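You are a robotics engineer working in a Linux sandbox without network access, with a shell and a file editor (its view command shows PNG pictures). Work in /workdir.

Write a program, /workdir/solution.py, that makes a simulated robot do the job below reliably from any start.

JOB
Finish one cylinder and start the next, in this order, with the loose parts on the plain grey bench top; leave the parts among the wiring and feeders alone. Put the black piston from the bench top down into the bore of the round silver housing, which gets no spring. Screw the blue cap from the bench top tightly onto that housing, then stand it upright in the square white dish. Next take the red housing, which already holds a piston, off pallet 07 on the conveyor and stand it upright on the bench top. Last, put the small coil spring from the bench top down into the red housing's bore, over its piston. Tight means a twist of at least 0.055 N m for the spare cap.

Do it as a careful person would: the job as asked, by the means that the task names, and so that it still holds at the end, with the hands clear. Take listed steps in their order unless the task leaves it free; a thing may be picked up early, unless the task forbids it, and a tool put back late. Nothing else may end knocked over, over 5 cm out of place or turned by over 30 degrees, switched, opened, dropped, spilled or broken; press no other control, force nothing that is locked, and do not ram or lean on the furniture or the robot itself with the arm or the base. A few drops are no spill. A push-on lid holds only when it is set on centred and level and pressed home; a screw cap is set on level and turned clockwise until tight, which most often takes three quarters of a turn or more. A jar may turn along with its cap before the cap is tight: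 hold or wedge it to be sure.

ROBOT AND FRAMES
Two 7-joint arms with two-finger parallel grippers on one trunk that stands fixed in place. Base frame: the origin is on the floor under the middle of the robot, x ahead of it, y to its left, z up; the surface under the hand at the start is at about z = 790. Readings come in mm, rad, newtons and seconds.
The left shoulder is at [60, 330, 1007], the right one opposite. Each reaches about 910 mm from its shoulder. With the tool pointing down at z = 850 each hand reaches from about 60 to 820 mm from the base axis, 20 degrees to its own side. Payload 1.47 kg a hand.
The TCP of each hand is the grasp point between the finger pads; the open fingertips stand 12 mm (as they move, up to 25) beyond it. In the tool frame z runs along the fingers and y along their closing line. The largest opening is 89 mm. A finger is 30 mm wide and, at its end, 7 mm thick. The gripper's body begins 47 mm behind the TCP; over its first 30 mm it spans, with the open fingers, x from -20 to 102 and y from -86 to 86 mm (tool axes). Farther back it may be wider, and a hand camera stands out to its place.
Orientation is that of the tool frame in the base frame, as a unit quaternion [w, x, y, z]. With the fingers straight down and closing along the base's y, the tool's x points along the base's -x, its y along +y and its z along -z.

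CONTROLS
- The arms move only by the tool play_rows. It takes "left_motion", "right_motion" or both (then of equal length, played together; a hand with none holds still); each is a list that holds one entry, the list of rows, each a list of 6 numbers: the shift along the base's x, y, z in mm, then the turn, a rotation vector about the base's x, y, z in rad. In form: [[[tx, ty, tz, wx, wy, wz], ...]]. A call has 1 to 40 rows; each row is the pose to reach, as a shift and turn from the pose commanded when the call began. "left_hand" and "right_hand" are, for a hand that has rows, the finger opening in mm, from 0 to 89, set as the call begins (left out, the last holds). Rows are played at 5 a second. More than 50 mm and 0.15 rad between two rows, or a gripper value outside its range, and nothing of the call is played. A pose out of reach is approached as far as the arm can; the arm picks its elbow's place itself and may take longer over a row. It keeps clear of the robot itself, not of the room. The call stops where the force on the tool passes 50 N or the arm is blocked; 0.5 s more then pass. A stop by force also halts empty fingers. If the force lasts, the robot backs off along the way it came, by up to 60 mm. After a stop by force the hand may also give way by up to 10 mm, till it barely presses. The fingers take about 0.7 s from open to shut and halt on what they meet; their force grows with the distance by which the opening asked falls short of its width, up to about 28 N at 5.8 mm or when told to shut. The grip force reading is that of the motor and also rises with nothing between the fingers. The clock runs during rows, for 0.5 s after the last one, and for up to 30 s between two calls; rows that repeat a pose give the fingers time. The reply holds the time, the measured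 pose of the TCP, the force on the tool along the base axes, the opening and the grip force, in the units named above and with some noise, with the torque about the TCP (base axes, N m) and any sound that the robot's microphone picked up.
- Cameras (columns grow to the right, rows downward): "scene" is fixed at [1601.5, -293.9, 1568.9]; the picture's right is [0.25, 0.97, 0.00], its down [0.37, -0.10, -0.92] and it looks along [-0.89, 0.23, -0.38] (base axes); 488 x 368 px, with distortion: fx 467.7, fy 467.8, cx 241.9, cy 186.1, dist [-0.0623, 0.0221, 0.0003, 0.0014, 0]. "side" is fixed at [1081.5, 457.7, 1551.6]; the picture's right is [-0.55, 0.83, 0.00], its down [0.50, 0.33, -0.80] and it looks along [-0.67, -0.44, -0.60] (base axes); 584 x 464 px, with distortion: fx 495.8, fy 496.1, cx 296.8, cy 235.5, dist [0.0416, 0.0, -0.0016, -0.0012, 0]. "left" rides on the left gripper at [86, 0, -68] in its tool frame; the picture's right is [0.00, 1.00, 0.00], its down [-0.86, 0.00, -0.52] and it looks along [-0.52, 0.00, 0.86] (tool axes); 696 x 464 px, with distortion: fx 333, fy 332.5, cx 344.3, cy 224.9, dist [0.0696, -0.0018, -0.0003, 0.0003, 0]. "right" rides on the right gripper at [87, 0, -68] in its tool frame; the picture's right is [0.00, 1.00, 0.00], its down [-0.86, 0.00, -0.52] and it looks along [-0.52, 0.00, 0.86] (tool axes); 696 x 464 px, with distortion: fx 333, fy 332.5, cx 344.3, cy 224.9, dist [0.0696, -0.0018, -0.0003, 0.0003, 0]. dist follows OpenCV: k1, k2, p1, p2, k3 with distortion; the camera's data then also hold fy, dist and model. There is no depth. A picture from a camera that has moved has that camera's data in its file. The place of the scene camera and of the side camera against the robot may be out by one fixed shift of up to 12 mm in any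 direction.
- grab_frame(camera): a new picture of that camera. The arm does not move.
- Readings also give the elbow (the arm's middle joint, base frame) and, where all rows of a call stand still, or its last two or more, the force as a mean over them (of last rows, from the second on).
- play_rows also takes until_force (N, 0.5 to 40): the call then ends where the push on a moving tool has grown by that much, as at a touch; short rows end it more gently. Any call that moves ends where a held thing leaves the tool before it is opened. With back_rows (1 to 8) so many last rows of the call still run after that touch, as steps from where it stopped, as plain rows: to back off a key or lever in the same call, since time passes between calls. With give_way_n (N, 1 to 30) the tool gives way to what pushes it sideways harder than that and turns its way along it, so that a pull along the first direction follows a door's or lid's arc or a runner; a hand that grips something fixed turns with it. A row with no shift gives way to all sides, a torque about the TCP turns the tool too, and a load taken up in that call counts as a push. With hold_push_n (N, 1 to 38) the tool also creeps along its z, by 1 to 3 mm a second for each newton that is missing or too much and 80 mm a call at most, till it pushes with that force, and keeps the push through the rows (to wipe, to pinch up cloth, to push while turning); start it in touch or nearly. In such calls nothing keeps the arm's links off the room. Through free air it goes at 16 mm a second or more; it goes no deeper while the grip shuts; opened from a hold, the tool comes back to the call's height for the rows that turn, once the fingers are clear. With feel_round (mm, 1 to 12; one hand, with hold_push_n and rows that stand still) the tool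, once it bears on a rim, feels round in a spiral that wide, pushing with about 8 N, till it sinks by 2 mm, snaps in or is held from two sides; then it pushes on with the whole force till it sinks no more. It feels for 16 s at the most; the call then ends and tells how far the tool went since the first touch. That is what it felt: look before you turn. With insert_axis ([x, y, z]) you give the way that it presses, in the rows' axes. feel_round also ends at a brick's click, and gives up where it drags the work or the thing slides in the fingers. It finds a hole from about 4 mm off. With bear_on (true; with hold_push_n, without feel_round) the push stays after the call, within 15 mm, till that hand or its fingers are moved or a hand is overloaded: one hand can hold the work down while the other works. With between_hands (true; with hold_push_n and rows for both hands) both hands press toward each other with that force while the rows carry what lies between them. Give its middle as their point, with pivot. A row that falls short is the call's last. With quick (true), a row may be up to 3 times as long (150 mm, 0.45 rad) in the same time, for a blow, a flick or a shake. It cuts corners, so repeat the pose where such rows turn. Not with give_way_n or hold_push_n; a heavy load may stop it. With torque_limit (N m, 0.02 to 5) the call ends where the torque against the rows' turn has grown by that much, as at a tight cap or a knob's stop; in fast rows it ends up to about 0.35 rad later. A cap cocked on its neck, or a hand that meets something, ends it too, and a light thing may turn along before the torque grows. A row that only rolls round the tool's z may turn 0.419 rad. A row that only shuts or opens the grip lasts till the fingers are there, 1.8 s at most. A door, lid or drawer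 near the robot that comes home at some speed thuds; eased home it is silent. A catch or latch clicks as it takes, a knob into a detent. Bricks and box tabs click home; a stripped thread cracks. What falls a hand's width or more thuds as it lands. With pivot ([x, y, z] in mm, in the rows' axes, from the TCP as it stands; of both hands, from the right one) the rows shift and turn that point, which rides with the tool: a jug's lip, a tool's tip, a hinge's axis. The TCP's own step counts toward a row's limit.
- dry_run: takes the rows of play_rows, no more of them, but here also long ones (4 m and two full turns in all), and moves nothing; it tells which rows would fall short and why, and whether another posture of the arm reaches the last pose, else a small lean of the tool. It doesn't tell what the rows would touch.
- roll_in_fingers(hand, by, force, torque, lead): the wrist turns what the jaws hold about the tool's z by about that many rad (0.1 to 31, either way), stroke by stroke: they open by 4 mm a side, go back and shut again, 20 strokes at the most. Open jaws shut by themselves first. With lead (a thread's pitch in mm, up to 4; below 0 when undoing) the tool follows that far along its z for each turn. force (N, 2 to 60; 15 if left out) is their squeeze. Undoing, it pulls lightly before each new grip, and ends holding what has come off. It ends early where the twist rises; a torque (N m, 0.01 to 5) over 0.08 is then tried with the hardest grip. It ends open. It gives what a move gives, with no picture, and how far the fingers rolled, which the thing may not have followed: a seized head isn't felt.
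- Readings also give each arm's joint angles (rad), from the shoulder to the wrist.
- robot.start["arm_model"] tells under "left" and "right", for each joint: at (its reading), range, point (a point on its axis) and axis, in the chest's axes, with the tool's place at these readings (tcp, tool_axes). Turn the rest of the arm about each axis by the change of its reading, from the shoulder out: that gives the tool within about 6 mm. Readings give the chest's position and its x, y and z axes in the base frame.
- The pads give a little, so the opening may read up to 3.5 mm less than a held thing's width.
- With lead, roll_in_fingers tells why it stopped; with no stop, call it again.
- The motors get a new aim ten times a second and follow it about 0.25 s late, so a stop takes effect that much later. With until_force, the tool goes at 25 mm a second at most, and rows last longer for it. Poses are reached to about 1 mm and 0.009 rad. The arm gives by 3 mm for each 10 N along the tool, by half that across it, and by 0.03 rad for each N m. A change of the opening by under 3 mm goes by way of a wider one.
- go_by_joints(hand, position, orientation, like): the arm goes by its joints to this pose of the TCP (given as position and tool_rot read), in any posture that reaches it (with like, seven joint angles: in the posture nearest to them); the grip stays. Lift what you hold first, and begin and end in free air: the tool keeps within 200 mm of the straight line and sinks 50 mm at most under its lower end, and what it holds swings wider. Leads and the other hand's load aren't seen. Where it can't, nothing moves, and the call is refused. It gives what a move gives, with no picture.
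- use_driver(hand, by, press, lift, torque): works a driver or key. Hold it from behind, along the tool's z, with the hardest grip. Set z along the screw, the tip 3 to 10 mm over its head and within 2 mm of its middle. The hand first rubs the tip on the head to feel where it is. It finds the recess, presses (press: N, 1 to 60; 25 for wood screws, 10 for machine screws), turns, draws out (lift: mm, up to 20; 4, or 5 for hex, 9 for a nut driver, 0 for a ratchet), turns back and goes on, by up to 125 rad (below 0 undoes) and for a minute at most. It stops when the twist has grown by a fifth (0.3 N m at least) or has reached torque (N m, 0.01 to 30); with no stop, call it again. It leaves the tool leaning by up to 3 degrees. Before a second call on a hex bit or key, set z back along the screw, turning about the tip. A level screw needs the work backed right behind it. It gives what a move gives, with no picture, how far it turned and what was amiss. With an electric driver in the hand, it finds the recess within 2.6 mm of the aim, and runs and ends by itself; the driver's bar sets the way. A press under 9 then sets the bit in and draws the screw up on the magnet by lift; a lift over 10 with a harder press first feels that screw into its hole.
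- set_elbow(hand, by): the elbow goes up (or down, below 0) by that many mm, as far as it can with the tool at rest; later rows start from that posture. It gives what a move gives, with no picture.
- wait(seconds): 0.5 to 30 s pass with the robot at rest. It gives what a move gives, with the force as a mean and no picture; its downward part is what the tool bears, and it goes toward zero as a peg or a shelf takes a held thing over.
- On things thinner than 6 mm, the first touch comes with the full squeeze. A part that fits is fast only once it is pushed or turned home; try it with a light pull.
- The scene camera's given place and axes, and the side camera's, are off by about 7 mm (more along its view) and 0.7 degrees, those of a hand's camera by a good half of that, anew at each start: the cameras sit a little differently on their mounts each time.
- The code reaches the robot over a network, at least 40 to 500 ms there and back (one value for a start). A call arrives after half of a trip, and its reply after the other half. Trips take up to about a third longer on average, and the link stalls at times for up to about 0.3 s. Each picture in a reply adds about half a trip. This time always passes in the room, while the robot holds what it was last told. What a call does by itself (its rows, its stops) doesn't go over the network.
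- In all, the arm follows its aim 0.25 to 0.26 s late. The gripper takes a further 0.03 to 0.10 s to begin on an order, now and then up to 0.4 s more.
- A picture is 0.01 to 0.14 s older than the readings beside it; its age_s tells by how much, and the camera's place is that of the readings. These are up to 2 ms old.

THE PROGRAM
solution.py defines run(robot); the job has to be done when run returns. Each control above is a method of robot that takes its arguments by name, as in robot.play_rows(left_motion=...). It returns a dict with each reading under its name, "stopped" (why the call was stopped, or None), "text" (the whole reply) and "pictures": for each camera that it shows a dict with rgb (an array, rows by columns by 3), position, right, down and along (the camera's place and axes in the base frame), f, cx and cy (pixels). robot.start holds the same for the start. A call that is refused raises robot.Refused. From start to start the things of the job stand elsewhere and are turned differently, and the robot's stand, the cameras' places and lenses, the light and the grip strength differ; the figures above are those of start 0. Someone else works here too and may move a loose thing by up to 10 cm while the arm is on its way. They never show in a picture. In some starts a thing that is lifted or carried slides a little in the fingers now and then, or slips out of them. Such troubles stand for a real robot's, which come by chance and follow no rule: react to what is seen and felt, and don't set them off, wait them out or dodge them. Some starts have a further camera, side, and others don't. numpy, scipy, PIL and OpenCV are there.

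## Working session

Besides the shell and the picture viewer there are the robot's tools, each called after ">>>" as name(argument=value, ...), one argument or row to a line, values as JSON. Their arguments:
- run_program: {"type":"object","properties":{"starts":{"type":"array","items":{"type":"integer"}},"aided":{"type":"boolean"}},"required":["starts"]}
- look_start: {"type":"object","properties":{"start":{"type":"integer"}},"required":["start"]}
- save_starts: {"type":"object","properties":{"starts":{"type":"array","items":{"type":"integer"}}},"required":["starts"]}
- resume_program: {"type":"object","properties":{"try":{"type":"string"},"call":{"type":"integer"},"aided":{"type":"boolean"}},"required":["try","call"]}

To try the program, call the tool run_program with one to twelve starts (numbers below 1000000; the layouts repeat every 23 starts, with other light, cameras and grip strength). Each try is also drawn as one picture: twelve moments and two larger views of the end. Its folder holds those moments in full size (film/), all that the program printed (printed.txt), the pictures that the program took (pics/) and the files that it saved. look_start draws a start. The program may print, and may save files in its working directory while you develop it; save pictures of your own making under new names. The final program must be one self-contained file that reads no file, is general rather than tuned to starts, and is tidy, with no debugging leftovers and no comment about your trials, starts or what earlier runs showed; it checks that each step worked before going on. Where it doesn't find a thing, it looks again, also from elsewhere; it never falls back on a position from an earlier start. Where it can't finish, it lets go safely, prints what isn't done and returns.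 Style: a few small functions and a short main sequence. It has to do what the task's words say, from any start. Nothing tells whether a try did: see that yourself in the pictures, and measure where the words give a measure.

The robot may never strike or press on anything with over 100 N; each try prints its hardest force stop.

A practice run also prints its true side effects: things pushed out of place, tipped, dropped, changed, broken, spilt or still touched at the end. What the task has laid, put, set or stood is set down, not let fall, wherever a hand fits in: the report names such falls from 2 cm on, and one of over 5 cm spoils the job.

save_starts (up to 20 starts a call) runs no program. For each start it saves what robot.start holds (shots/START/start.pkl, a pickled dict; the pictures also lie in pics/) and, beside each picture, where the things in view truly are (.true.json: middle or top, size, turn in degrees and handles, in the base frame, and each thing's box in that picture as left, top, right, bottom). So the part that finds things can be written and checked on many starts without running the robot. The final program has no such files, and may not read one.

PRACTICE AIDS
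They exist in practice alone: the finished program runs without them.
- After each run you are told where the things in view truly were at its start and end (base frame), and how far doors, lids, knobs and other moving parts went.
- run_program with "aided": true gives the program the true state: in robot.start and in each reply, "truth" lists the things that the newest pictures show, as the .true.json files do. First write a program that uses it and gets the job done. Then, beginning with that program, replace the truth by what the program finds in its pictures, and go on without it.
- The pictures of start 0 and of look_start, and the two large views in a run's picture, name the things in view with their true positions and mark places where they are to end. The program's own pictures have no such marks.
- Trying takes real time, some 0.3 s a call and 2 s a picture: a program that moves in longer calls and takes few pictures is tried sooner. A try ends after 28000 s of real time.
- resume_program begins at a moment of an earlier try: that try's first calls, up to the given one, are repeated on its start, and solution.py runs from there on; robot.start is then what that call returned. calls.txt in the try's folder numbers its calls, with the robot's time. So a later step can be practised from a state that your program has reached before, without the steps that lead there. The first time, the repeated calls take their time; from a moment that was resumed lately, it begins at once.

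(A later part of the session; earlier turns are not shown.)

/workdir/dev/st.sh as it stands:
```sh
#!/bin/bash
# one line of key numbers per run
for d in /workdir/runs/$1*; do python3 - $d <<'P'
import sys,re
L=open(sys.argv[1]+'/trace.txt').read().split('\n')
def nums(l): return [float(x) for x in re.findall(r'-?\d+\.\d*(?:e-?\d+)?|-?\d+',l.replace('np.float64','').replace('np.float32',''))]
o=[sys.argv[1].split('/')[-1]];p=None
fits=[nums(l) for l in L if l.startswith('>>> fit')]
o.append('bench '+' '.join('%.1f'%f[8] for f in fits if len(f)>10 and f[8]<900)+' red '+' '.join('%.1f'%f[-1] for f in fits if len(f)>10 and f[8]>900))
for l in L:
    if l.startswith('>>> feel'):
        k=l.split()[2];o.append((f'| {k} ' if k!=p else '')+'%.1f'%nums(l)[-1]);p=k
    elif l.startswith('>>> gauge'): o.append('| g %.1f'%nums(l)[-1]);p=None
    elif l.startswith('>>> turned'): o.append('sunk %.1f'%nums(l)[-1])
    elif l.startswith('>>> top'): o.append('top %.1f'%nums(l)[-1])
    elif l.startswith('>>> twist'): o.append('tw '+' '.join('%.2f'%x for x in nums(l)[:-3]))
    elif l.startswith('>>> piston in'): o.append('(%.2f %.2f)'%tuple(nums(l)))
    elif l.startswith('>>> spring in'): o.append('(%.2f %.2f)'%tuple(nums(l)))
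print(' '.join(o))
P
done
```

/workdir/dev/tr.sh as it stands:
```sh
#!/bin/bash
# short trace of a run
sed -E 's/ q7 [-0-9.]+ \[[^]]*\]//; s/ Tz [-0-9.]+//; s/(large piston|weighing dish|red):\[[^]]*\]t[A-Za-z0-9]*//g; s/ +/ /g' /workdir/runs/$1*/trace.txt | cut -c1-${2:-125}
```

>>> run_program(
  starts=[305,312,313,314,315,316,317,318,319,320,321,322],
)

```text
start 305: the program ran to its end; ended at 538 s after 309 calls; force stops 0; side effects: none; picture: runs/049_start305/film.png
truly, at the start (base frame, mm): large piston middle [397.0, -269.0, 802.0], turned 46.0 degrees; housing silver top [478.0, 199.0, 793.0], turned 11.0 degrees; large-bore housing middle [478.0, 199.0, 802.0], turned -68.0 degrees; weighing dish top [448.0, -142.0, 793.0], turned -84.0 degrees; large-bore housing middle [742.0, 363.0, 973.0], turned -100.0 degrees; assembly bench top top [430.0, -400.0, 790.0], turned -90.0 degrees; coil spring middle [572.0, 117.0, 798.0], turned -125.0 degrees; housing red top [742.0, 363.0, 964.0], turned -90.0 degrees; spare cap middle [400.0, -20.0, 794.0], turned -90.0 degrees; weighing dish middle [448.0, -142.0, 795.0], turned -84.0 degrees
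truly, at the end (base frame, mm): large piston middle [447.0, -142.0, 808.0], turned 28.0 degrees; housing silver top [448.0, -142.0, 796.0], turned -51.0 degrees; large-bore housing middle [448.0, -142.0, 805.0], turned -129.0 degrees; weighing dish top [448.0, -142.0, 793.0], turned -84.0 degrees; large-bore housing middle [405.0, -12.0, 802.0], turned 168.0 degrees; assembly bench top top [430.0, -400.0, 790.0], turned -90.0 degrees; coil spring middle [404.0, -12.0, 805.0], turned -150.0 degrees; housing red top [405.0, -12.0, 793.0], turned 178.0 degrees; near limit switch middle [600.0, 398.0, 939.0], slid to -0.0 (shut 0.0, open 4.0); small piston middle [460.0, -236.0, 802.0], turned -90.0 degrees
truly, parts that move: gauge plunger slides from 0 (shut) to 55 (open) mm: -0 at the start, -0 to -0 on the way, -0 at the end; spring slide slides from 0 (shut) to 80 (open) mm: 0 at the start, 0 to 0 on the way, 0 at the end; conveyor clamp knob turns from 0 (shut) to 180 (open) degrees: 0 at the start, 0 to 0 on the way, 0 at the end; clamp link slides from -5 (shut) to 5 (open) mm: 0 at the start, 0 to 0 on the way, 0 at the end; plate clamp knob turns from 0 (shut) to 180 (open) degrees: 0 at the start, 0 to 0 on the way, 0 at the end; near limit switch slides from 0 (shut) to 4 (open) mm: -0 at the start, -0 to -0 on the way, -0 at the end
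insert_piston: the piston slipped out of the fingers
insert_piston: the piston had fallen over

start 312: the program ran to its end; ended at 688 s after 389 calls; force stops 0; side effects: none; picture: runs/049_start312/film.png
truly, at the start (base frame, mm): large piston middle [256.0, -63.0, 802.0], turned 168.0 degrees; housing silver top [261.0, 186.0, 793.0], turned -5.0 degrees; large-bore housing middle [261.0, 186.0, 802.0], turned -83.0 degrees; weighing dish top [472.0, 125.0, 793.0], turned 77.0 degrees; large-bore housing middle [742.0, 413.0, 973.0], turned -100.0 degrees; assembly bench top top [430.0, -350.0, 790.0], turned -90.0 degrees; coil spring middle [291.0, 9.0, 798.0], turned -90.0 degrees; housing red top [742.0, 413.0, 964.0], turned -90.0 degrees
truly, at the end (base frame, mm): large piston middle [394.0, 12.0, 805.0], turned 48.0 degrees; housing silver top [394.0, 12.0, 793.0], turned -83.0 degrees; large-bore housing middle [394.0, 12.0, 802.0], turned -161.0 degrees; weighing dish top [472.0, 125.0, 793.0], turned 77.0 degrees; large-bore housing middle [742.0, 413.0, 973.0], turned -100.0 degrees; assembly bench top top [430.0, -350.0, 790.0], turned -90.0 degrees; housing red top [742.0, 413.0, 964.0], turned -90.0 degrees
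truly, parts that move: gauge plunger slides from 0 (shut) to 55 (open) mm: -0 at the start, -0 to -0 on the way, -0 at the end; spring slide slides from 0 (shut) to 80 (open) mm: 0 at the start, 0 to 0 on the way, 0 at the end
screw_cap_on: the cap slipped out of the fingers
screw_cap_on: the fingers missed the cap
screw_cap_on: the housing cannot be found
screw_cap_on: the housing cannot be found
screw_cap_on: the housing cannot be found
screw_cap_on: the housing cannot be found
screw_cap_on: the housing cannot be found
screw_cap_on: the housing cannot be found
screw_cap_on: the housing cannot be found
screw_cap_on: the housing cannot be found
Not done: screw_cap_on, tighten_cap, fill_dish, fetch_red_housing, insert_spring

start 313: the program ran to its end; ended at 450 s after 299 calls; force stops 0; side effects: none; picture: runs/049_start313/film.png
truly, at the start (base frame, mm): large piston middle [447.0, -91.0, 802.0], turned -69.0 degrees; housing silver top [383.0, 182.0, 793.0], turned 96.0 degrees; large-bore housing middle [383.0, 182.0, 802.0], turned 18.0 degrees; weighing dish top [370.0, -300.0, 793.0], turned 111.0 degrees; large-bore housing middle [742.0, 313.0, 973.0], turned -100.0 degrees; assembly bench top top [430.0, -450.0, 790.0], turned -90.0 degrees; coil spring middle [473.0, 151.0, 798.0], turned 137.0 degrees; housing red top [742.0, 313.0, 964.0], turned -90.0 degrees; near limit switch middle [600.0, 348.0, 939.0], slid to -0.0 (shut 0.0, open 4.0)
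truly, at the end (base frame, mm): large piston middle [371.0, -300.0, 808.0], turned 146.0 degrees; housing silver top [371.0, -300.0, 796.0], turned -135.0 degrees; large-bore housing middle [371.0, -300.0, 805.0], turned 147.0 degrees; weighing dish top [370.0, -300.0, 793.0], turned 111.0 degrees; large-bore housing middle [408.0, -17.0, 802.0], turned 170.0 degrees; assembly bench top top [430.0, -450.0, 790.0], turned -90.0 degrees; coil spring middle [408.0, -16.0, 805.0], turned -173.0 degrees; housing red top [408.0, -17.0, 793.0], turned 180.0 degrees; spare cap middle [371.0, -300.0, 818.0], turned 65.0 degrees; weighing dish middle [370.0, -300.0, 795.0], turned 111.0 degrees; near limit switch middle [600.0, 348.0, 939.0], slid to -0.0 (shut 0.0, open 4.0); small piston middle [460.0, -244.0, 802.0], turned -90.0 degrees
truly, parts that move: near limit switch slides from 0 (shut) to 4 (open) mm: -0 at the start, -0 to -0 on the way, -0 at the end; gauge plunger slides from 0 (shut) to 55 (open) mm: -0 at the start, -0 to -0 on the way, -0 at the end; spring slide slides from 0 (shut) to 80 (open) mm: 0 at the start, 0 to 0 on the way, 0 at the end; conveyor clamp knob turns from 0 (shut) to 180 (open) degrees: 0 at the start, 0 to 0 on the way, 0 at the end; clamp link slides from -5 (shut) to 5 (open) mm: 0 at the start, 0 to 0 on the way, 0 at the end
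insert_piston: the piston does not go in

start 314: the program ran to its end; ended at 453 s after 279 calls; force stops 0; side effects: none; picture: runs/049_start314/film.png
truly, at the start (base frame, mm): large piston middle [564.0, -21.0, 802.0], turned -35.0 degrees; housing silver top [329.0, -72.0, 793.0], turned -161.0 degrees; large-bore housing middle [329.0, -72.0, 802.0], turned 121.0 degrees; weighing dish top [472.0, -138.0, 793.0], turned 90.0 degrees; large-bore housing middle [742.0, 313.0, 973.0], turned -100.0 degrees; assembly bench top top [430.0, -450.0, 790.0], turned -90.0 degrees; coil spring middle [592.0, 39.0, 798.0], turned 84.0 degrees; housing red top [742.0, 313.0, 964.0], turned -90.0 degrees
truly, at the end (base frame, mm): large piston middle [471.0, -138.0, 808.0], turned -159.0 degrees; housing silver top [471.0, -138.0, 796.0], turned 107.0 degrees; large-bore housing middle [471.0, -138.0, 805.0], turned 29.0 degrees; weighing dish top [472.0, -138.0, 793.0], turned 90.0 degrees; large-bore housing middle [409.0, -7.0, 802.0], turned 168.0 degrees; assembly bench top top [430.0, -450.0, 790.0], turned -90.0 degrees; coil spring middle [410.0, -6.0, 805.0], turned -62.0 degrees; housing red top [409.0, -7.0, 793.0], turned 178.0 degrees; small piston middle [460.0, -212.0, 802.0], turned -90.0 degrees
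truly, parts that move: spring slide slides from 0 (shut) to 80 (open) mm: 0 at the start, 0 to 0 on the way, 0 at the end; gauge plunger slides from 0 (shut) to 55 (open) mm: -0 at the start, -0 to -0 on the way, -0 at the end; clamp link slides from -5 (shut) to 5 (open) mm: 0 at the start, 0 to 0 on the way, 0 at the end; conveyor clamp knob turns from 0 (shut) to 180 (open) degrees: 0 at the start, 0 to 0 on the way, 0 at the end; plate clamp knob turns from 0 (shut) to 180 (open) degrees: 0 at the start, 0 to 0 on the way, 0 at the end; near limit switch slides from 0 (shut) to 4 (open) mm: -0 at the start, -0 to -0 on the way, -0 at the end
insert_piston: the fingers missed the piston
insert_spring: the spring slipped out of the fingers
insert_spring: the spring had fallen over

start 315: the program ran to its end; ended at 286 s after 179 calls; force stops 0; side effects: none; picture: runs/049_start315/film.png
truly, at the start (base frame, mm): large piston middle [470.0, 3.0, 802.0], turned -113.0 degrees; housing silver top [259.0, 90.0, 793.0], turned -76.0 degrees; large-bore housing middle [259.0, 90.0, 802.0], turned -154.0 degrees; weighing dish top [523.0, -165.0, 793.0], turned 81.0 degrees; large-bore housing middle [742.0, 413.0, 973.0], turned -100.0 degrees; assembly bench top top [430.0, -350.0, 790.0], turned -90.0 degrees; coil spring middle [416.0, 188.0, 798.0], turned 14.0 degrees; housing red top [742.0, 413.0, 964.0], turned -90.0 degrees
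truly, at the end (base frame, mm): large piston middle [522.0, -164.0, 808.0], turned 72.0 degrees; housing silver top [522.0, -165.0, 796.0], turned 75.0 degrees; large-bore housing middle [522.0, -165.0, 805.0], turned -3.0 degrees; weighing dish top [523.0, -165.0, 793.0], turned 81.0 degrees; large-bore housing middle [371.0, -12.0, 802.0], turned 165.0 degrees; assembly bench top top [430.0, -350.0, 790.0], turned -90.0 degrees; coil spring middle [372.0, -13.0, 805.0], turned -18.0 degrees; housing red top [371.0, -12.0, 793.0], turned 175.0 degrees; near limit switch middle [600.0, 448.0, 939.0], slid to -0.0 (shut 0.0, open 4.0)
truly, parts that move: near limit switch slides from 0 (shut) to 4 (open) mm: -0 at the start, -0 to -0 on the way, -0 at the end; spring slide slides from 0 (shut) to 80 (open) mm: 0 at the start, 0 to 0 on the way, 0 at the end; gauge plunger slides from 0 (shut) to 55 (open) mm: -0 at the start, -0 to -0 on the way, -0 at the end; conveyor clamp knob turns from 0 (shut) to 180 (open) degrees: 0 at the start, 0 to 0 on the way, 0 at the end; clamp link slides from -5 (shut) to 5 (open) mm: 0 at the start, 0 to 0 on the way, 0 at the end; plate clamp knob turns from 0 (shut) to 180 (open) degrees: 0 at the start, 0 to 0 on the way, 0 at the end

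start 316: the program ran to its end; ended at 357 s after 217 calls; force stops 0; side effects: none; picture: runs/049_start316/film.png
truly, at the start (base frame, mm): large piston middle [346.0, 47.0, 802.0], turned 142.0 degrees; housing silver top [489.0, 218.0, 793.0], turned 122.0 degrees; large-bore housing middle [489.0, 218.0, 802.0], turned 44.0 degrees; weighing dish top [385.0, -136.0, 793.0], turned -110.0 degrees; large-bore housing middle [742.0, 413.0, 973.0], turned -100.0 degrees; assembly bench top top [430.0, -350.0, 790.0], turned -90.0 degrees; coil spring middle [615.0, 203.0, 798.0], turned 153.0 degrees; housing red top [742.0, 413.0, 964.0], turned -90.0 degrees; small piston middle [460.0, -102.0, 802.0], turned -90.0 degrees; weighing dish middle [385.0, -136.0, 795.0], turned -110.0 degrees
truly, at the end (base frame, mm): large piston middle [386.0, -136.0, 808.0], turned 47.0 degrees; housing silver top [386.0, -136.0, 796.0], turned -7.0 degrees; large-bore housing middle [386.0, -136.0, 805.0], turned -85.0 degrees; weighing dish top [385.0, -136.0, 793.0], turned -110.0 degrees; large-bore housing middle [431.0, -11.0, 802.0], turned 165.0 degrees; assembly bench top top [430.0, -350.0, 790.0], turned -90.0 degrees; coil spring middle [433.0, -11.0, 805.0], turned 59.0 degrees; housing red top [431.0, -11.0, 793.0], turned 175.0 degrees; spare cap middle [386.0, -136.0, 818.0], turned 168.0 degrees
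truly, parts that move: gauge plunger slides from 0 (shut) to 55 (open) mm: -0 at the start, -0 to -0 on the way, -0 at the end; spring slide slides from 0 (shut) to 80 (open) mm: 0 at the start, 0 to 0 on the way, 0 at the end; conveyor clamp knob turns from 0 (shut) to 180 (open) degrees: 0 at the start, 0 to 0 on the way, 0 at the end; clamp link slides from -5 (shut) to 5 (open) mm: 0 at the start, 0 to 0 on the way, 0 at the end; plate clamp knob turns from 0 (shut) to 180 (open) degrees: 0 at the start, 0 to 0 on the way, 0 at the end; near limit switch slides from 0 (shut) to 4 (open) mm: -0 at the start, -0 to -0 on the way, -0 at the end

start 317: the program ran to its end; ended at 384 s after 249 calls; force stops 0; side effects: none; picture: runs/049_start317/film.png
truly, at the start (base frame, mm): large piston middle [499.0, -48.0, 802.0], turned 9.0 degrees; housing silver top [384.0, -199.0, 793.0], turned 127.0 degrees; large-bore housing middle [384.0, -199.0, 802.0], turned 49.0 degrees; weighing dish top [595.0, 96.0, 793.0], turned 126.0 degrees; large-bore housing middle [792.0, 363.0, 973.0], turned -100.0 degrees; assembly bench top top [480.0, -400.0, 790.0], turned -90.0 degrees; coil spring middle [522.0, 1.0, 798.0], turned -118.0 degrees; housing red top [792.0, 363.0, 964.0], turned -90.0 degrees
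truly, at the end (base frame, mm): large piston middle [595.0, 95.0, 808.0], turned 159.0 degrees; housing silver top [595.0, 95.0, 796.0], turned -47.0 degrees; large-bore housing middle [595.0, 95.0, 805.0], turned -125.0 degrees; weighing dish top [595.0, 96.0, 793.0], turned 126.0 degrees; large-bore housing middle [416.0, -18.0, 802.0], turned 169.0 degrees; assembly bench top top [480.0, -400.0, 790.0], turned -90.0 degrees; coil spring middle [415.0, -16.0, 805.0], turned 165.0 degrees; housing red top [416.0, -18.0, 793.0], turned 179.0 degrees; near limit switch middle [650.0, 398.0, 939.0], slid to -0.0 (shut 0.0, open 4.0)
truly, parts that move: near limit switch slides from 0 (shut) to 4 (open) mm: -0 at the start, -0 to -0 on the way, -0 at the end; gauge plunger slides from 0 (shut) to 55 (open) mm: -0 at the start, -0 to -0 on the way, -0 at the end; conveyor clamp knob turns from 0 (shut) to 180 (open) degrees: 0 at the start, 0 to 0 on the way, 0 at the end; clamp link slides from -5 (shut) to 5 (open) mm: 0 at the start, 0 to 0 on the way, 0 at the end

start 318: the program ran to its end; ended at 631 s after 450 calls; force stops 0; side effects: piston silver tipped; housing red tipped; piston silver was pushed out of place; picture: runs/049_start318/film.png
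truly, at the start (base frame, mm): large piston middle [388.0, 176.0, 802.0], turned 52.0 degrees; housing silver top [470.0, 234.0, 793.0], turned -93.0 degrees; large-bore housing middle [470.0, 234.0, 802.0], turned -171.0 degrees; weighing dish top [548.0, 6.0, 793.0], turned -165.0 degrees; large-bore housing middle [742.0, 363.0, 973.0], turned -100.0 degrees; assembly bench top top [430.0, -400.0, 790.0], turned -90.0 degrees; coil spring middle [544.0, 114.0, 798.0], turned 175.0 degrees; housing red top [742.0, 363.0, 964.0], turned -90.0 degrees
truly, at the end (base frame, mm): large piston middle [548.0, 6.0, 808.0], turned -151.0 degrees; housing silver top [549.0, 6.0, 796.0], turned 37.0 degrees; large-bore housing middle [549.0, 6.0, 805.0], turned -41.0 degrees; weighing dish top [548.0, 6.0, 793.0], turned -165.0 degrees; large-bore housing middle [385.0, -7.0, 802.0], turned 153.0 degrees; assembly bench top top [430.0, -400.0, 790.0], turned -90.0 degrees; coil spring middle [382.0, -12.0, 823.0], turned 140.0 degrees; housing red top [385.0, -7.0, 812.0], turned 143.0 degrees
truly, parts that move: gauge plunger slides from 0 (shut) to 55 (open) mm: -0 at the start, -0 to -0 on the way, -0 at the end; spring slide slides from 0 (shut) to 80 (open) mm: 0 at the start, 0 to 0 on the way, 0 at the end; conveyor clamp knob turns from 0 (shut) to 180 (open) degrees: 0 at the start, 0 to 0 on the way, 0 at the end; clamp link slides from -5 (shut) to 5 (open) mm: 0 at the start, 0 to 0 on the way, 0 at the end; plate clamp knob turns from 0 (shut) to 180 (open) degrees: 0 at the start, 0 to 0 on the way, 0 at the end; near limit switch slides from 0 (shut) to 4 (open) mm: -0 at the start, -0 to -0 on the way, -0 at the end
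fetch_red_housing: the red housing slipped out of the fingers
insert_spring: the spring does not go in
insert_spring: something is in the way beside the spring
insert_spring: something is in the way beside the spring
insert_spring: something is in the way beside the spring
insert_spring: something is in the way beside the spring
insert_spring: something is in the way beside the spring
insert_spring: something is in the way beside the spring
insert_spring: something is in the way beside the spring
insert_spring: something is in the way beside the spring
Not done: insert_spring

start 319: the program ran to its end; ended at 307 s after 191 calls; force stops 0; side effects: none; picture: runs/049_start319/film.png
truly, at the start (base frame, mm): large piston middle [227.0, 116.0, 802.0], turned 53.0 degrees; housing silver top [215.0, 47.0, 793.0], turned 3.0 degrees; large-bore housing middle [215.0, 47.0, 802.0], turned -75.0 degrees; weighing dish top [486.0, -207.0, 793.0], turned -152.0 degrees; large-bore housing middle [692.0, 363.0, 973.0], turned -100.0 degrees; assembly bench top top [380.0, -400.0, 790.0], turned -90.0 degrees; coil spring middle [395.0, 73.0, 798.0], turned 167.0 degrees; housing red top [692.0, 363.0, 964.0], turned -90.0 degrees; near limit switch middle [550.0, 398.0, 939.0], slid to -0.0 (shut 0.0, open 4.0); small piston middle [410.0, -178.0, 802.0], turned -90.0 degrees; spare cap middle [350.0, -20.0, 794.0], turned -90.0 degrees; weighing dish middle [486.0, -207.0, 795.0], turned -152.0 degrees; small piston middle [692.0, 363.0, 976.0], turned -90.0 degrees
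truly, at the end (base frame, mm): large piston middle [486.0, -208.0, 808.0], turned 129.0 degrees; housing silver top [487.0, -208.0, 796.0], turned 102.0 degrees; large-bore housing middle [487.0, -208.0, 805.0], turned 24.0 degrees; weighing dish top [486.0, -207.0, 793.0], turned -152.0 degrees; large-bore housing middle [377.0, -19.0, 802.0], turned 168.0 degrees; assembly bench top top [380.0, -400.0, 790.0], turned -90.0 degrees; coil spring middle [377.0, -18.0, 805.0], turned 161.0 degrees; housing red top [377.0, -19.0, 793.0], turned 178.0 degrees; near limit switch middle [550.0, 398.0, 939.0], slid to -0.0 (shut 0.0, open 4.0); spare cap middle [487.0, -208.0, 818.0], turned -61.0 degrees; small piston middle [410.0, -178.0, 802.0], turned -90.0 degrees
truly, parts that move: near limit switch slides from 0 (shut) to 4 (open) mm: -0 at the start, -0 to -0 on the way, -0 at the end; gauge plunger slides from 0 (shut) to 55 (open) mm: -0 at the start, -0 to -0 on the way, -0 at the end; spring slide slides from 0 (shut) to 80 (open) mm: 0 at the start, 0 to 0 on the way, 0 at the end; conveyor clamp knob turns from 0 (shut) to 180 (open) degrees: 0 at the start, 0 to 0 on the way, 0 at the end; clamp link slides from -5 (shut) to 5 (open) mm: 0 at the start, 0 to 0 on the way, 0 at the end; plate clamp knob turns from 0 (shut) to 180 (open) degrees: 0 at the start, 0 to 0 on the way, 0 at the end

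start 320: the program ran to its end; ended at 377 s after 235 calls; force stops 0; side effects: none; picture: runs/049_start320/film.png
truly, at the start (base frame, mm): large piston middle [248.0, -120.0, 802.0], turned -90.0 degrees; housing silver top [354.0, -158.0, 793.0], turned -173.0 degrees; large-bore housing middle [354.0, -158.0, 802.0], turned 109.0 degrees; weighing dish top [555.0, -221.0, 793.0], turned -150.0 degrees; large-bore housing middle [742.0, 313.0, 973.0], turned -100.0 degrees; assembly bench top top [430.0, -450.0, 790.0], turned -90.0 degrees; coil spring middle [283.0, 76.0, 798.0], turned 115.0 degrees; housing red top [742.0, 313.0, 964.0], turned -90.0 degrees; small piston middle [460.0, -207.0, 802.0], turned -90.0 degrees; weighing dish middle [555.0, -221.0, 795.0], turned -150.0 degrees; spare cap middle [400.0, -70.0, 794.0], turned -90.0 degrees
truly, at the end (base frame, mm): large piston middle [555.0, -220.0, 808.0], turned 158.0 degrees; housing silver top [555.0, -221.0, 796.0], turned 6.0 degrees; large-bore housing middle [555.0, -221.0, 805.0], turned -72.0 degrees; weighing dish top [555.0, -221.0, 793.0], turned -150.0 degrees; large-bore housing middle [409.0, -15.0, 802.0], turned 172.0 degrees; assembly bench top top [430.0, -450.0, 790.0], turned -90.0 degrees; coil spring middle [408.0, -15.0, 805.0], turned 154.0 degrees; housing red top [409.0, -15.0, 793.0], turned -178.0 degrees; near limit switch middle [600.0, 348.0, 939.0], slid to -0.0 (shut 0.0, open 4.0); small piston middle [460.0, -207.0, 802.0], turned -90.0 degrees
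truly, parts that move: near limit switch slides from 0 (shut) to 4 (open) mm: -0 at the start, -0 to -0 on the way, -0 at the end; gauge plunger slides from 0 (shut) to 55 (open) mm: -0 at the start, -0 to -0 on the way, -0 at the end; spring slide slides from 0 (shut) to 80 (open) mm: 0 at the start, 0 to 0 on the way, 0 at the end; conveyor clamp knob turns from 0 (shut) to 180 (open) degrees: 0 at the start, 0 to 0 on the way, 0 at the end; clamp link slides from -5 (shut) to 5 (open) mm: 0 at the start, 0 to 0 on the way, 0 at the end; plate clamp knob turns from 0 (shut) to 180 (open) degrees: 0 at the start, 0 to 0 on the way, 0 at the end
insert_spring: the fingers missed the spring

start 321: the program ran to its end; ended at 358 s after 204 calls; force stops 0; side effects: none; picture: runs/049_start321/film.png
truly, at the start (base frame, mm): large piston middle [437.0, 92.0, 802.0], turned -115.0 degrees; housing silver top [366.0, -18.0, 793.0], turned 3.0 degrees; large-bore housing middle [366.0, -18.0, 802.0], turned -75.0 degrees; weighing dish top [517.0, 66.0, 793.0], turned 15.0 degrees; large-bore housing middle [792.0, 363.0, 973.0], turned -100.0 degrees; assembly bench top top [480.0, -400.0, 790.0], turned -90.0 degrees; coil spring middle [529.0, 200.0, 798.0], turned -160.0 degrees; housing red top [792.0, 363.0, 964.0], turned -90.0 degrees; weighing dish middle [517.0, 66.0, 795.0], turned 15.0 degrees; spare cap middle [450.0, -20.0, 794.0], turned -90.0 degrees
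truly, at the end (base frame, mm): large piston middle [516.0, 65.0, 808.0], turned -107.0 degrees; housing silver top [517.0, 65.0, 796.0], turned -54.0 degrees; large-bore housing middle [517.0, 65.0, 805.0], turned -132.0 degrees; weighing dish top [517.0, 66.0, 793.0], turned 15.0 degrees; large-bore housing middle [408.0, -20.0, 802.0], turned 169.0 degrees; assembly bench top top [480.0, -400.0, 790.0], turned -90.0 degrees; coil spring middle [408.0, -20.0, 805.0], turned -125.0 degrees; housing red top [408.0, -20.0, 793.0], turned 179.0 degrees
truly, parts that move: gauge plunger slides from 0 (shut) to 55 (open) mm: -0 at the start, -0 to -0 on the way, -0 at the end; conveyor clamp knob turns from 0 (shut) to 180 (open) degrees: 0 at the start, 0 to 0 on the way, 0 at the end; clamp link slides from -5 (shut) to 5 (open) mm: 0 at the start, 0 to 0 on the way, 0 at the end; plate clamp knob turns from 0 (shut) to 180 (open) degrees: 0 at the start, 0 to 0 on the way, 0 at the end; near limit switch slides from 0 (shut) to 4 (open) mm: -0 at the start, -0 to -0 on the way, -0 at the end

start 322: the program ran to its end; ended at 339 s after 205 calls; force stops 0; side effects: none; picture: runs/049_start322/film.png
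truly, at the start (base frame, mm): large piston middle [317.0, 163.0, 802.0], turned 114.0 degrees; housing silver top [302.0, 235.0, 793.0], turned 154.0 degrees; large-bore housing middle [302.0, 235.0, 802.0], turned 76.0 degrees; weighing dish top [261.0, -31.0, 793.0], turned 107.0 degrees; large-bore housing middle [692.0, 363.0, 973.0], turned -100.0 degrees; assembly bench top top [380.0, -400.0, 790.0], turned -90.0 degrees; coil spring middle [384.0, 103.0, 798.0], turned 62.0 degrees; housing red top [692.0, 363.0, 964.0], turned -90.0 degrees; spare cap middle [350.0, -20.0, 794.0], turned -90.0 degrees
truly, at the end (base frame, mm): large piston middle [262.0, -31.0, 808.0], turned -135.0 degrees; housing silver top [262.0, -31.0, 796.0], turned -125.0 degrees; large-bore housing middle [262.0, -31.0, 805.0], turned 157.0 degrees; weighing dish top [261.0, -31.0, 793.0], turned 107.0 degrees; large-bore housing middle [391.0, -23.0, 802.0], turned 169.0 degrees; assembly bench top top [380.0, -400.0, 790.0], turned -90.0 degrees; coil spring middle [391.0, -23.0, 805.0], turned 59.0 degrees; housing red top [391.0, -23.0, 793.0], turned 179.0 degrees
truly, parts that move: gauge plunger slides from 0 (shut) to 55 (open) mm: -0 at the start, -0 to -0 on the way, -0 at the end; spring slide slides from 0 (shut) to 80 (open) mm: 0 at the start, 0 to 0 on the way, 0 at the end; conveyor clamp knob turns from 0 (shut) to 180 (open) degrees: 0 at the start, 0 to 0 on the way, 0 at the end; clamp link slides from -5 (shut) to 5 (open) mm: 0 at the start, 0 to 0 on the way, 0 at the end; plate clamp knob turns from 0 (shut) to 180 (open) degrees: 0 at the start, 0 to 0 on the way, 0 at the end; near limit switch slides from 0 (shut) to 4 (open) mm: -0 at the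 start, -0 to -0 on the way, -0 at the end
```

```bash
cd /workdir; dev/tr.sh 049_start312 130 | sed -n '/piston in 0.1/,$p' | grep -v -E "^[0-9]+ PIC [0-9]+ [a-z]+ $" | head -64
```

```text
>>> piston in 0.14797923 0.9281292
79 122.2 r [424.1 -20.5 875.2] F [-1.2 0.4 -0.6] g 20.3 
>>> identify cap 0.98 [400.01 28.92 0. ] None
 match cap 0.99 [400.01 28.92 790.02] err 
81 124.0 r [399.6 30.8 876.3] F [-0.1 -0.6 0.1] g 55.6 {'right_hand': 56.0} 
82 124.8 r [399.2 30.7 850.7] F [-0.2 -0.2 0. ] g 55.6 
83 125.7 r [399.7 29.2 849.4] F [ 0. -0.2 -0.3] g 55.6 
84 126.5 r [399.6 29.2 849.3] F [ 0.1 -0.1 -0.2] g 55.6 
85 131.2 r [400. 28. 817.6] F [ 1.3 -0.2 -0.2] g 55.6 {'until_force': 5} 
86 132.1 r [400. 28. 817.7] F [0.1 0.3 0.2] g 55.6 
87 133.0 r [398.8 28.7 817.8] F [-0.7 0. -0.3] g 55.6 
88 133.8 r [398.8 28.7 817.8] F [ 0.1 -0.6 -0.1] g 55.6 
89 135.6 r [399.9 29.1 818.7] F [ 0.1 -0.8 1.9] g 39.0 {'right_hand': 0.0} 
90 136.9 r [399.5 28.7 862.3] F [0. 0.4 0.2] g 39.0 
91 139.9 r [302.2 147.8 862.1] F [ 0.1 -0.9 0. ] g 39.0 
>>> identify housing 0.76 [260.38 184.81 0. ] None
 match housing 0.99 [260.38 184.81 790.02] err 
93 142.2 r [262.1 188.7 855.6] F [-0.2 -0.5 -0.7] g 0.0 stopped in row 4 (right hand): the held thing left the tool; the commanded
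>>> screw_cap_on: the cap slipped out of the fingers
94 143.6 r [262.8 187.7 856. ] F [0.3 0.7 0.4] g 12.1 {'right_hand': 12.0} 
95 144.6 r [262.1 186.9 875.1] F [ 0.3 -0.2 0.7] g 12.1 
96 145.7 r [303.5 152.4 876.6] F [-1.3 0.3 0.3] g 12.1 
>>> fallen cap 0.24 True [270.15 187.06 790.02] 0
>>> identify cap 0.9 [260.86 188.86 25. ] None
 match cap 0.99 [260.86 188.86 815.02] err 
98 150.3 r [262. 189.2 873.7] F [-1.1 0.3 -0.6] g 55.6 {'right_hand': 56.0} 
99 151.2 r [262. 189.3 871.7] F [ 1.6 -0.3 -0.4] g 55.6 
100 152.1 r [260.5 188.8 872.7] F [-0.3 0.4 0.3] g 55.6 
101 156.7 r [261.9 188.6 844.3] F [-0.2 -0.5 -0.4] g 55.6 {'until_force': 5} 
102 157.6 r [261.9 188.8 844.7] F [-0.3 -0.5 0.1] g 55.6 
103 158.4 r [260.5 188.3 843.6] F [ 0. -0.2 -0.2] g 55.6 
104 159.8 r [260.1 188.1 844.1] F [-0.6 0.2 0.3] g 0.0 {'right_hand': 0.0} stopped in row 1 (right hand): the held thing left the 
>>> screw_cap_on: the fingers missed the cap
105 161.2 r [260.6 189.2 844.7] F [1. 0.1 2.2] g 11.9 {'right_hand': 12.0} 
106 162.4 r [260.4 188.6 876.2] F [0.2 1.2 0.4] g 11.9 
107 164.5 r [301.9 154. 874.7] F [ 0.1 -0.3 0.8] g 11.9 
>>> fallen cap 0.22 True [272.36 160.33 790.02] 0
>>> identify cap 0.77 [262.54 166.76 25. ] None
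 match cap 0.99 [262.54 166.76 815.02] err 
109 168.0 r [302.9 131.9 874.4] F [-0.4 -0.8 -0.4] g 11.9 
>>> fallen cap 0.22 True [265.9 157.25 790.02] 0
>>> identify cap 0.88 [263.27 165.54 20. ] None
 match cap 0.99 [263.27 165.54 810.02] err 
111 172.0 r [263. 165.9 875.7] F [-0.5 0.3 0.3] g 55.8 {'right_hand': 56.0} 
112 172.9 r [263. 166.2 868.7] F [ 0.1 -0.3 0.8] g 55.8 
113 173.7 r [263.1 164.8 868.2] F [ 0. -0.7 -0.4] g 55.8 
114 178.4 r [263.7 165.7 839.2] F [1.1 0. 0.3] g 55.8 {'until_force': 5} 
115 179.2 r [263.7 165.8 839.5] F [ 0.1 -0.6 0.1] g 55.8 
116 180.1 r [263.7 165.8 838.2] F [ 0.4 -0.2 0.5] g 55.8 
117 181.3 r [263.7 165.8 838.3] F [-0.3 -1.1 1. ] g 39.5 {'right_hand': 0.0} 
118 182.6 r [262.9 167.8 884.5] F [-0.5 -0.8 -0.7] g 39.5 
119 184.1 r [301.8 149.3 863.4] F [-0.9 0.2 -1.5] g 39.5 
>>> identify housing 0.14 [250.19 204.68 0. ] None
121 187.0 r [245. 197.6 979.6] F [ 0.6 -0.2 -1.6] g 39.5 
>>> screw_cap_on: the housing cannot be found
123 192.3 r [410.1 0.2 978.2] F [-0.1 0.2 -1.2] g 39.5 
125 194.8 r [395.4 12.5 862.4] F [-0.7 -0.5 -0.2] g 39.5 
126 196.1 r [394.3 11.8 838.3] F [0.3 0.2 0.9] g 39.5 
127 197.2 r [394.1 11.6 838.3] F [-0.1 -0.3 0.1] g 39.5 {'until_force': 3} stopped in row 2 (right hand): the force on the tool ch
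128 198.6 r [393.4 11. 838.5] F [ 0.9 -0.2 -0.7] g 51.6 {'right_hand': 51.5} 
129 199.8 r [393.1 12.7 876.7] F [ 0.6 -0.2 -0.5] g 51.6 
130 207.8 r [299.4 149.5 873.5] F [-0.1 -0.1 0.6] g 51.6 
>>> identify housing 0.14 [249.54 204.72 0. ] None
132 209.6 r [246.7 200.9 982.1] F [ 1.3 -0.1 0.3] g 51.6 
```

```bash
cd /workdir; dev/tr.sh 049_start318 130 | grep -B9 -A22 ">>> fetch_red" | grep -v -E "^[0-9]+ PIC [0-9]+ [a-z]+ $"; grep -E "identify red|spring in" runs/049_start318/trace.txt | head -5
```

```text
>>> fit [-2.01 1.3 0.84] [ 0.03 -0.07 0.41] [741.5 363.53 962.14 1.38] 1.1629238064378733
143 225.2 l [ 732.2 362.3 1045.6] F [-0.4 -0.3 0.5] g 56.2 {'left_hand': 56.0} 
144 226.7 l [ 731.2 363.9 1017.1] F [ 0.5 -0.8 -0.5] g 56.2 
145 230.2 l [731.4 363.6 996. ] F [0.3 0.1 0.4] g 56.2 {'until_force': 5} 
146 231.0 l [731.5 363.7 996.4] F [-0.3 1. -0.8] g 56.2 
147 232.7 l [731.5 363.7 996.5] F [-0.3 -0.7 0.2] g 39.5 {'left_hand': 0.0} 
148 234.6 l [ 731.1 362.5 1040.1] F [ 0.2 -0.2 0. ] g 39.5 
149 240.2 l [ 452.8 135.4 1039.7] F [-1.5 -0.8 -0.2] g 0.2 stopped in row 26 (left hand): the held thing left the tool; the comman
>>> fetch_red_housing: the red housing slipped out of the fingers
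150 241.6 l [ 455. 137. 1040.3] F [0.9 0.4 0.9] g 12.0 {'left_hand': 12.2} 
151 242.8 l [ 454.6 137. 1070.4] F [-0.9 0.2 -0.6] g 12.0 
152 244.7 l [ 423.8 102.5 1149.4] F [ 0.4 -0.3 0.3] g 88.6 {'left_hand': 89.0} 
153 249.2 l [ 521.4 172.2 1151.1] F [-0.3 -0.5 -0.3] g 88.6 
155 251.7 l [ 482.7 331.8 1150.8] F [ 0.7 1. -0.1] g 88.6 
157 254.3 l [ 422.3 103. 1149.3] F [ 1. 0.2 -0.4] g 88.6 {'left_hand': 89.0} 
158 255.9 l [ 522.1 122.8 1150.5] F [0.6 0.4 0.1] g 88.6 
160 257.6 l [ 482.1 281.6 1149.2] F [-1. 0.1 0.4] g 88.6 
>>> fit [-2.01 1.3 0.84] [ 0.03 -0.07 0.41] [483.12 175.41 790.09 2.14] 3.400033388956066
162 259.6 l [ 421.4 102.6 1150.6] F [-0.3 -0.3 -0.9] g 88.6 {'left_hand': 89.0} 
163 261.2 l [ 522.2 212.9 1150.4] F [1.1 0. 0.8] g 88.6 
165 262.9 l [ 482.5 372.1 1149.7] F [-0.2 0. 0.7] g 88.6 
167 270.9 l [ 281.7 401.7 1150. ] F [-0.6 -0.7 -0.6] g 88.6 {'left_hand': 89.0} 
168 273.2 r [ 267.7 -189.5 929.2] F [-0.5 -0.3 0.5] g 88.3 {'right_hand': 89.0} 
170 274.2 r [ 346.6 -189.3 929.5] F [-0.2 0.6 0. ] g 88.3 {'right_hand': 89.0} 
>>> identify red housing 0.86 [484.81 174.97   0.  ] None
>>> identify red housing 0.84 [382.88  -3.98   0.  ] None
>>> identify red housing 0.84 [382.82  -4.17   0.  ] None
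>>> spring in 0.04901793971657753 1.0109234
>>> identify red housing 0.84 [383.05  -4.06   0.  ] None
```

```bash
cd /workdir; dev/st.sh 049 | cut -c14-330 | sed -E 's/bench [0-9. ]+red [0-9. ]*//'; grep -E ">>> (feel piston|identify (housing|piston)|insert)" runs/049_start313/trace.txt | cut -c5-70 | sed -n '1,12p;24,40p'; grep -h ">>> eased" runs/049*/trace.txt | cut -c1-140
```

```text
(0.49 0.95) (0.50 0.95) (0.50 0.94) | piston -13.1 (0.16 0.93) | g -0.1 | cap -3.2 sunk 4.0 top 0.2 tw 0.10 0.08 0.09 0.08 0.08 0.15 top 0.2 tw 0.05 0.20 0.13 (0.92 0.80) | spring -9.4 (0.82 -0.13)
(0.67 0.92) | piston -1.2 -12.0 (0.15 0.93)
(0.59 0.94) | piston -1.3 -1.5 -1.5 -1.5 -1.5 -1.6 -1.6 -1.7 -1.6 -1.5 -1.8 -1.7 -1.6 -1.5 -1.5 -1.6 -1.4 -2.1 -1.3 -1.6 (0.62 0.96) -12.4 (0.17 0.94) | g -0.0 | cap -0.8 -3.4 sunk 4.2 top 0.1 tw 0.15 0.15 0.20 (0.91 0.69) | spring -8.8 (0.84 -0.12)
(0.62 0.92) (0.61 0.96) | piston -1.1 -12.5 (0.18 0.95) | g -1.1 | cap -3.4 sunk 4.2 top 0.3 tw 0.11 0.11 0.15 (0.91 0.74) (0.91 0.78) (0.91 0.76) | spring -8.3 (0.82 -0.18)
(0.71 0.94) | piston -13.7 (0.17 0.93) | g -0.1 | cap -3.1 sunk 3.8 top 0.6 tw 0.17 0.13 0.13 (0.90 0.65) | spring -9.6 (0.86 -0.15)
(0.51 0.96) | piston -12.6 (0.16 0.93) | g -0.1 | cap -0.1 -3.3 sunk 3.9 top 0.6 tw 0.14 0.09 0.11 (0.90 0.49) | spring -9.0 (0.71 -0.17)
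(0.63 0.97) | piston -1.2 -1.1 -12.8 (0.16 0.94) | g 0.0 | cap -0.1 -0.4 0.1 -1.3 -0.5 -3.2 sunk 4.1 top 0.2 tw 0.12 0.13 0.09 (0.92 0.71) | spring 0.1 0.2 -9.6 (0.85 -0.11)
(0.50 0.95) | piston -13.1 (0.12 0.75) | g -0.3 | cap -3.0 sunk 3.9 top 0.4 tw 0.22 0.11 0.18 (0.05 1.01) | spring -2.3 -2.3 -2.2 -2.3 -2.4 -2.3 -2.5 -2.3 -2.5 -2.2 -2.4 -2.3 -2.4 -2.4 -2.3 -2.2 -2.6 -2.4 -2.7 -2.4 (0.03 1.01) -2.2 -2.5 -2.3 -2.7 -2.6 -2.3 -2.6 -2.6 -2
(0.61 0.92) | piston -14.2 (0.14 0.94) | g -0.0 | cap -3.3 sunk 3.9 top 0.5 tw 0.12 0.10 0.25 (0.92 0.60) | spring -9.2 (0.82 -0.19)
(0.65 0.97) | piston -1.2 -14.2 (0.19 0.93) | g -0.1 | cap -1.9 -1.3 -3.3 sunk 4.0 top 0.3 tw 0.06 0.10 0.14 (0.91 0.67) (0.91 0.58) | spring -0.3 -0.1 -9.7 (0.84 -0.15)
(0.65 0.93) | piston -13.3 (0.16 0.95) | g -0.1 | cap -0.2 -3.3 sunk 4.0 top 0.6 tw 0.18 0.10 0.10 (0.90 0.81) | spring -9.0 (0.85 -0.20)
(0.66 0.92) | piston -13.7 (0.18 0.91) | g -0.1 | cap -3.3 sunk 3.9 top 0.5 tw 0.05 0.02 0.12 0.08 0.12 0.14 (0.89 0.63) | spring -9.7 (0.78 -0.26)
identify housing 0.77 [382.46 182.2    0.  ] None
identify piston 0.95 [446.02 -91.35   0.  ] None
identify housing 0.77 [382.79 182.29   0.  ] None
feel piston [0. 0. 0.] [ 1.07  0.34 -1.3 ]
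feel piston [0. 0. 0.] [-0.63  0.14 -1.5 ]
feel piston [0. 0. 0.] [ 0.59  0.1  -1.5 ]
feel piston [ 0.   -0.25  0.  ] [-0.13 -0.56 -1.5 ]
feel piston [0.   0.25 0.  ] [ 0.27  0.14 -1.5 ]
feel piston [-0.25  0.5   0.  ] [-1.23  0.44 -1.6 ]
feel piston [0.  0.5 0. ] [ 0.08 -0.23 -1.6 ]
feel piston [0.   0.75 0.  ] [ 0.04  0.73 -1.7 ]
feel piston [ 0. -1.  0.] [-0.06 -0.98 -1.59]
insert_piston: the piston does not go in
identify housing 0.76 [382.32 181.8    0.  ] None
identify piston 0.96 [347.37  23.21   0.  ] None
identify housing 0.76 [382.49 182.31   0.  ] None
feel piston [0. 0. 0.] [ -0.47  -0.34 -12.4 ]
identify housing 0.77 [382.02 182.51   0.  ] None
identify housing 0.76 [382.23 182.46   0.  ] None
>>> eased [ 1.81 -1.38 -1.82  2.72 -1.06  0.37 -0.77] [ 1.85 -0.62 -1.45  2.71  1.09  0.4  -2.31] [ 156.7  474.8 1250.2]
>>> eased [ 0.77 -0.45 -0.23  2.74 -0.14  0.86 -1.1 ] [ 0.77 -0.46 -0.23  2.74 -0.14  0.85 -1.1 ] [   7.6 -400.3 1291.8]
>>> eased [ 0.81 -0.25 -0.41  2.58 -0.15  0.79 -1.26] [ 0.81 -0.26 -0.41  2.59 -0.15  0.79 -1.26] [  55.3 -365.1 1302.8]
>>> eased [ 0.58  0.04 -0.36  2.37  0.02  0.75 -1.41] [ 0.58  0.04 -0.36  2.37  0.02  0.75 -1.41] [ 120.4  310.5 1300.2]
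>>> eased [ 1.25  0.63 -0.12  1.52  0.09  1.01  0.48] [ 1.25  0.63 -0.12  1.52  0.09  1.01  0.48] [ 134.8 -124.9 1214.2]
```

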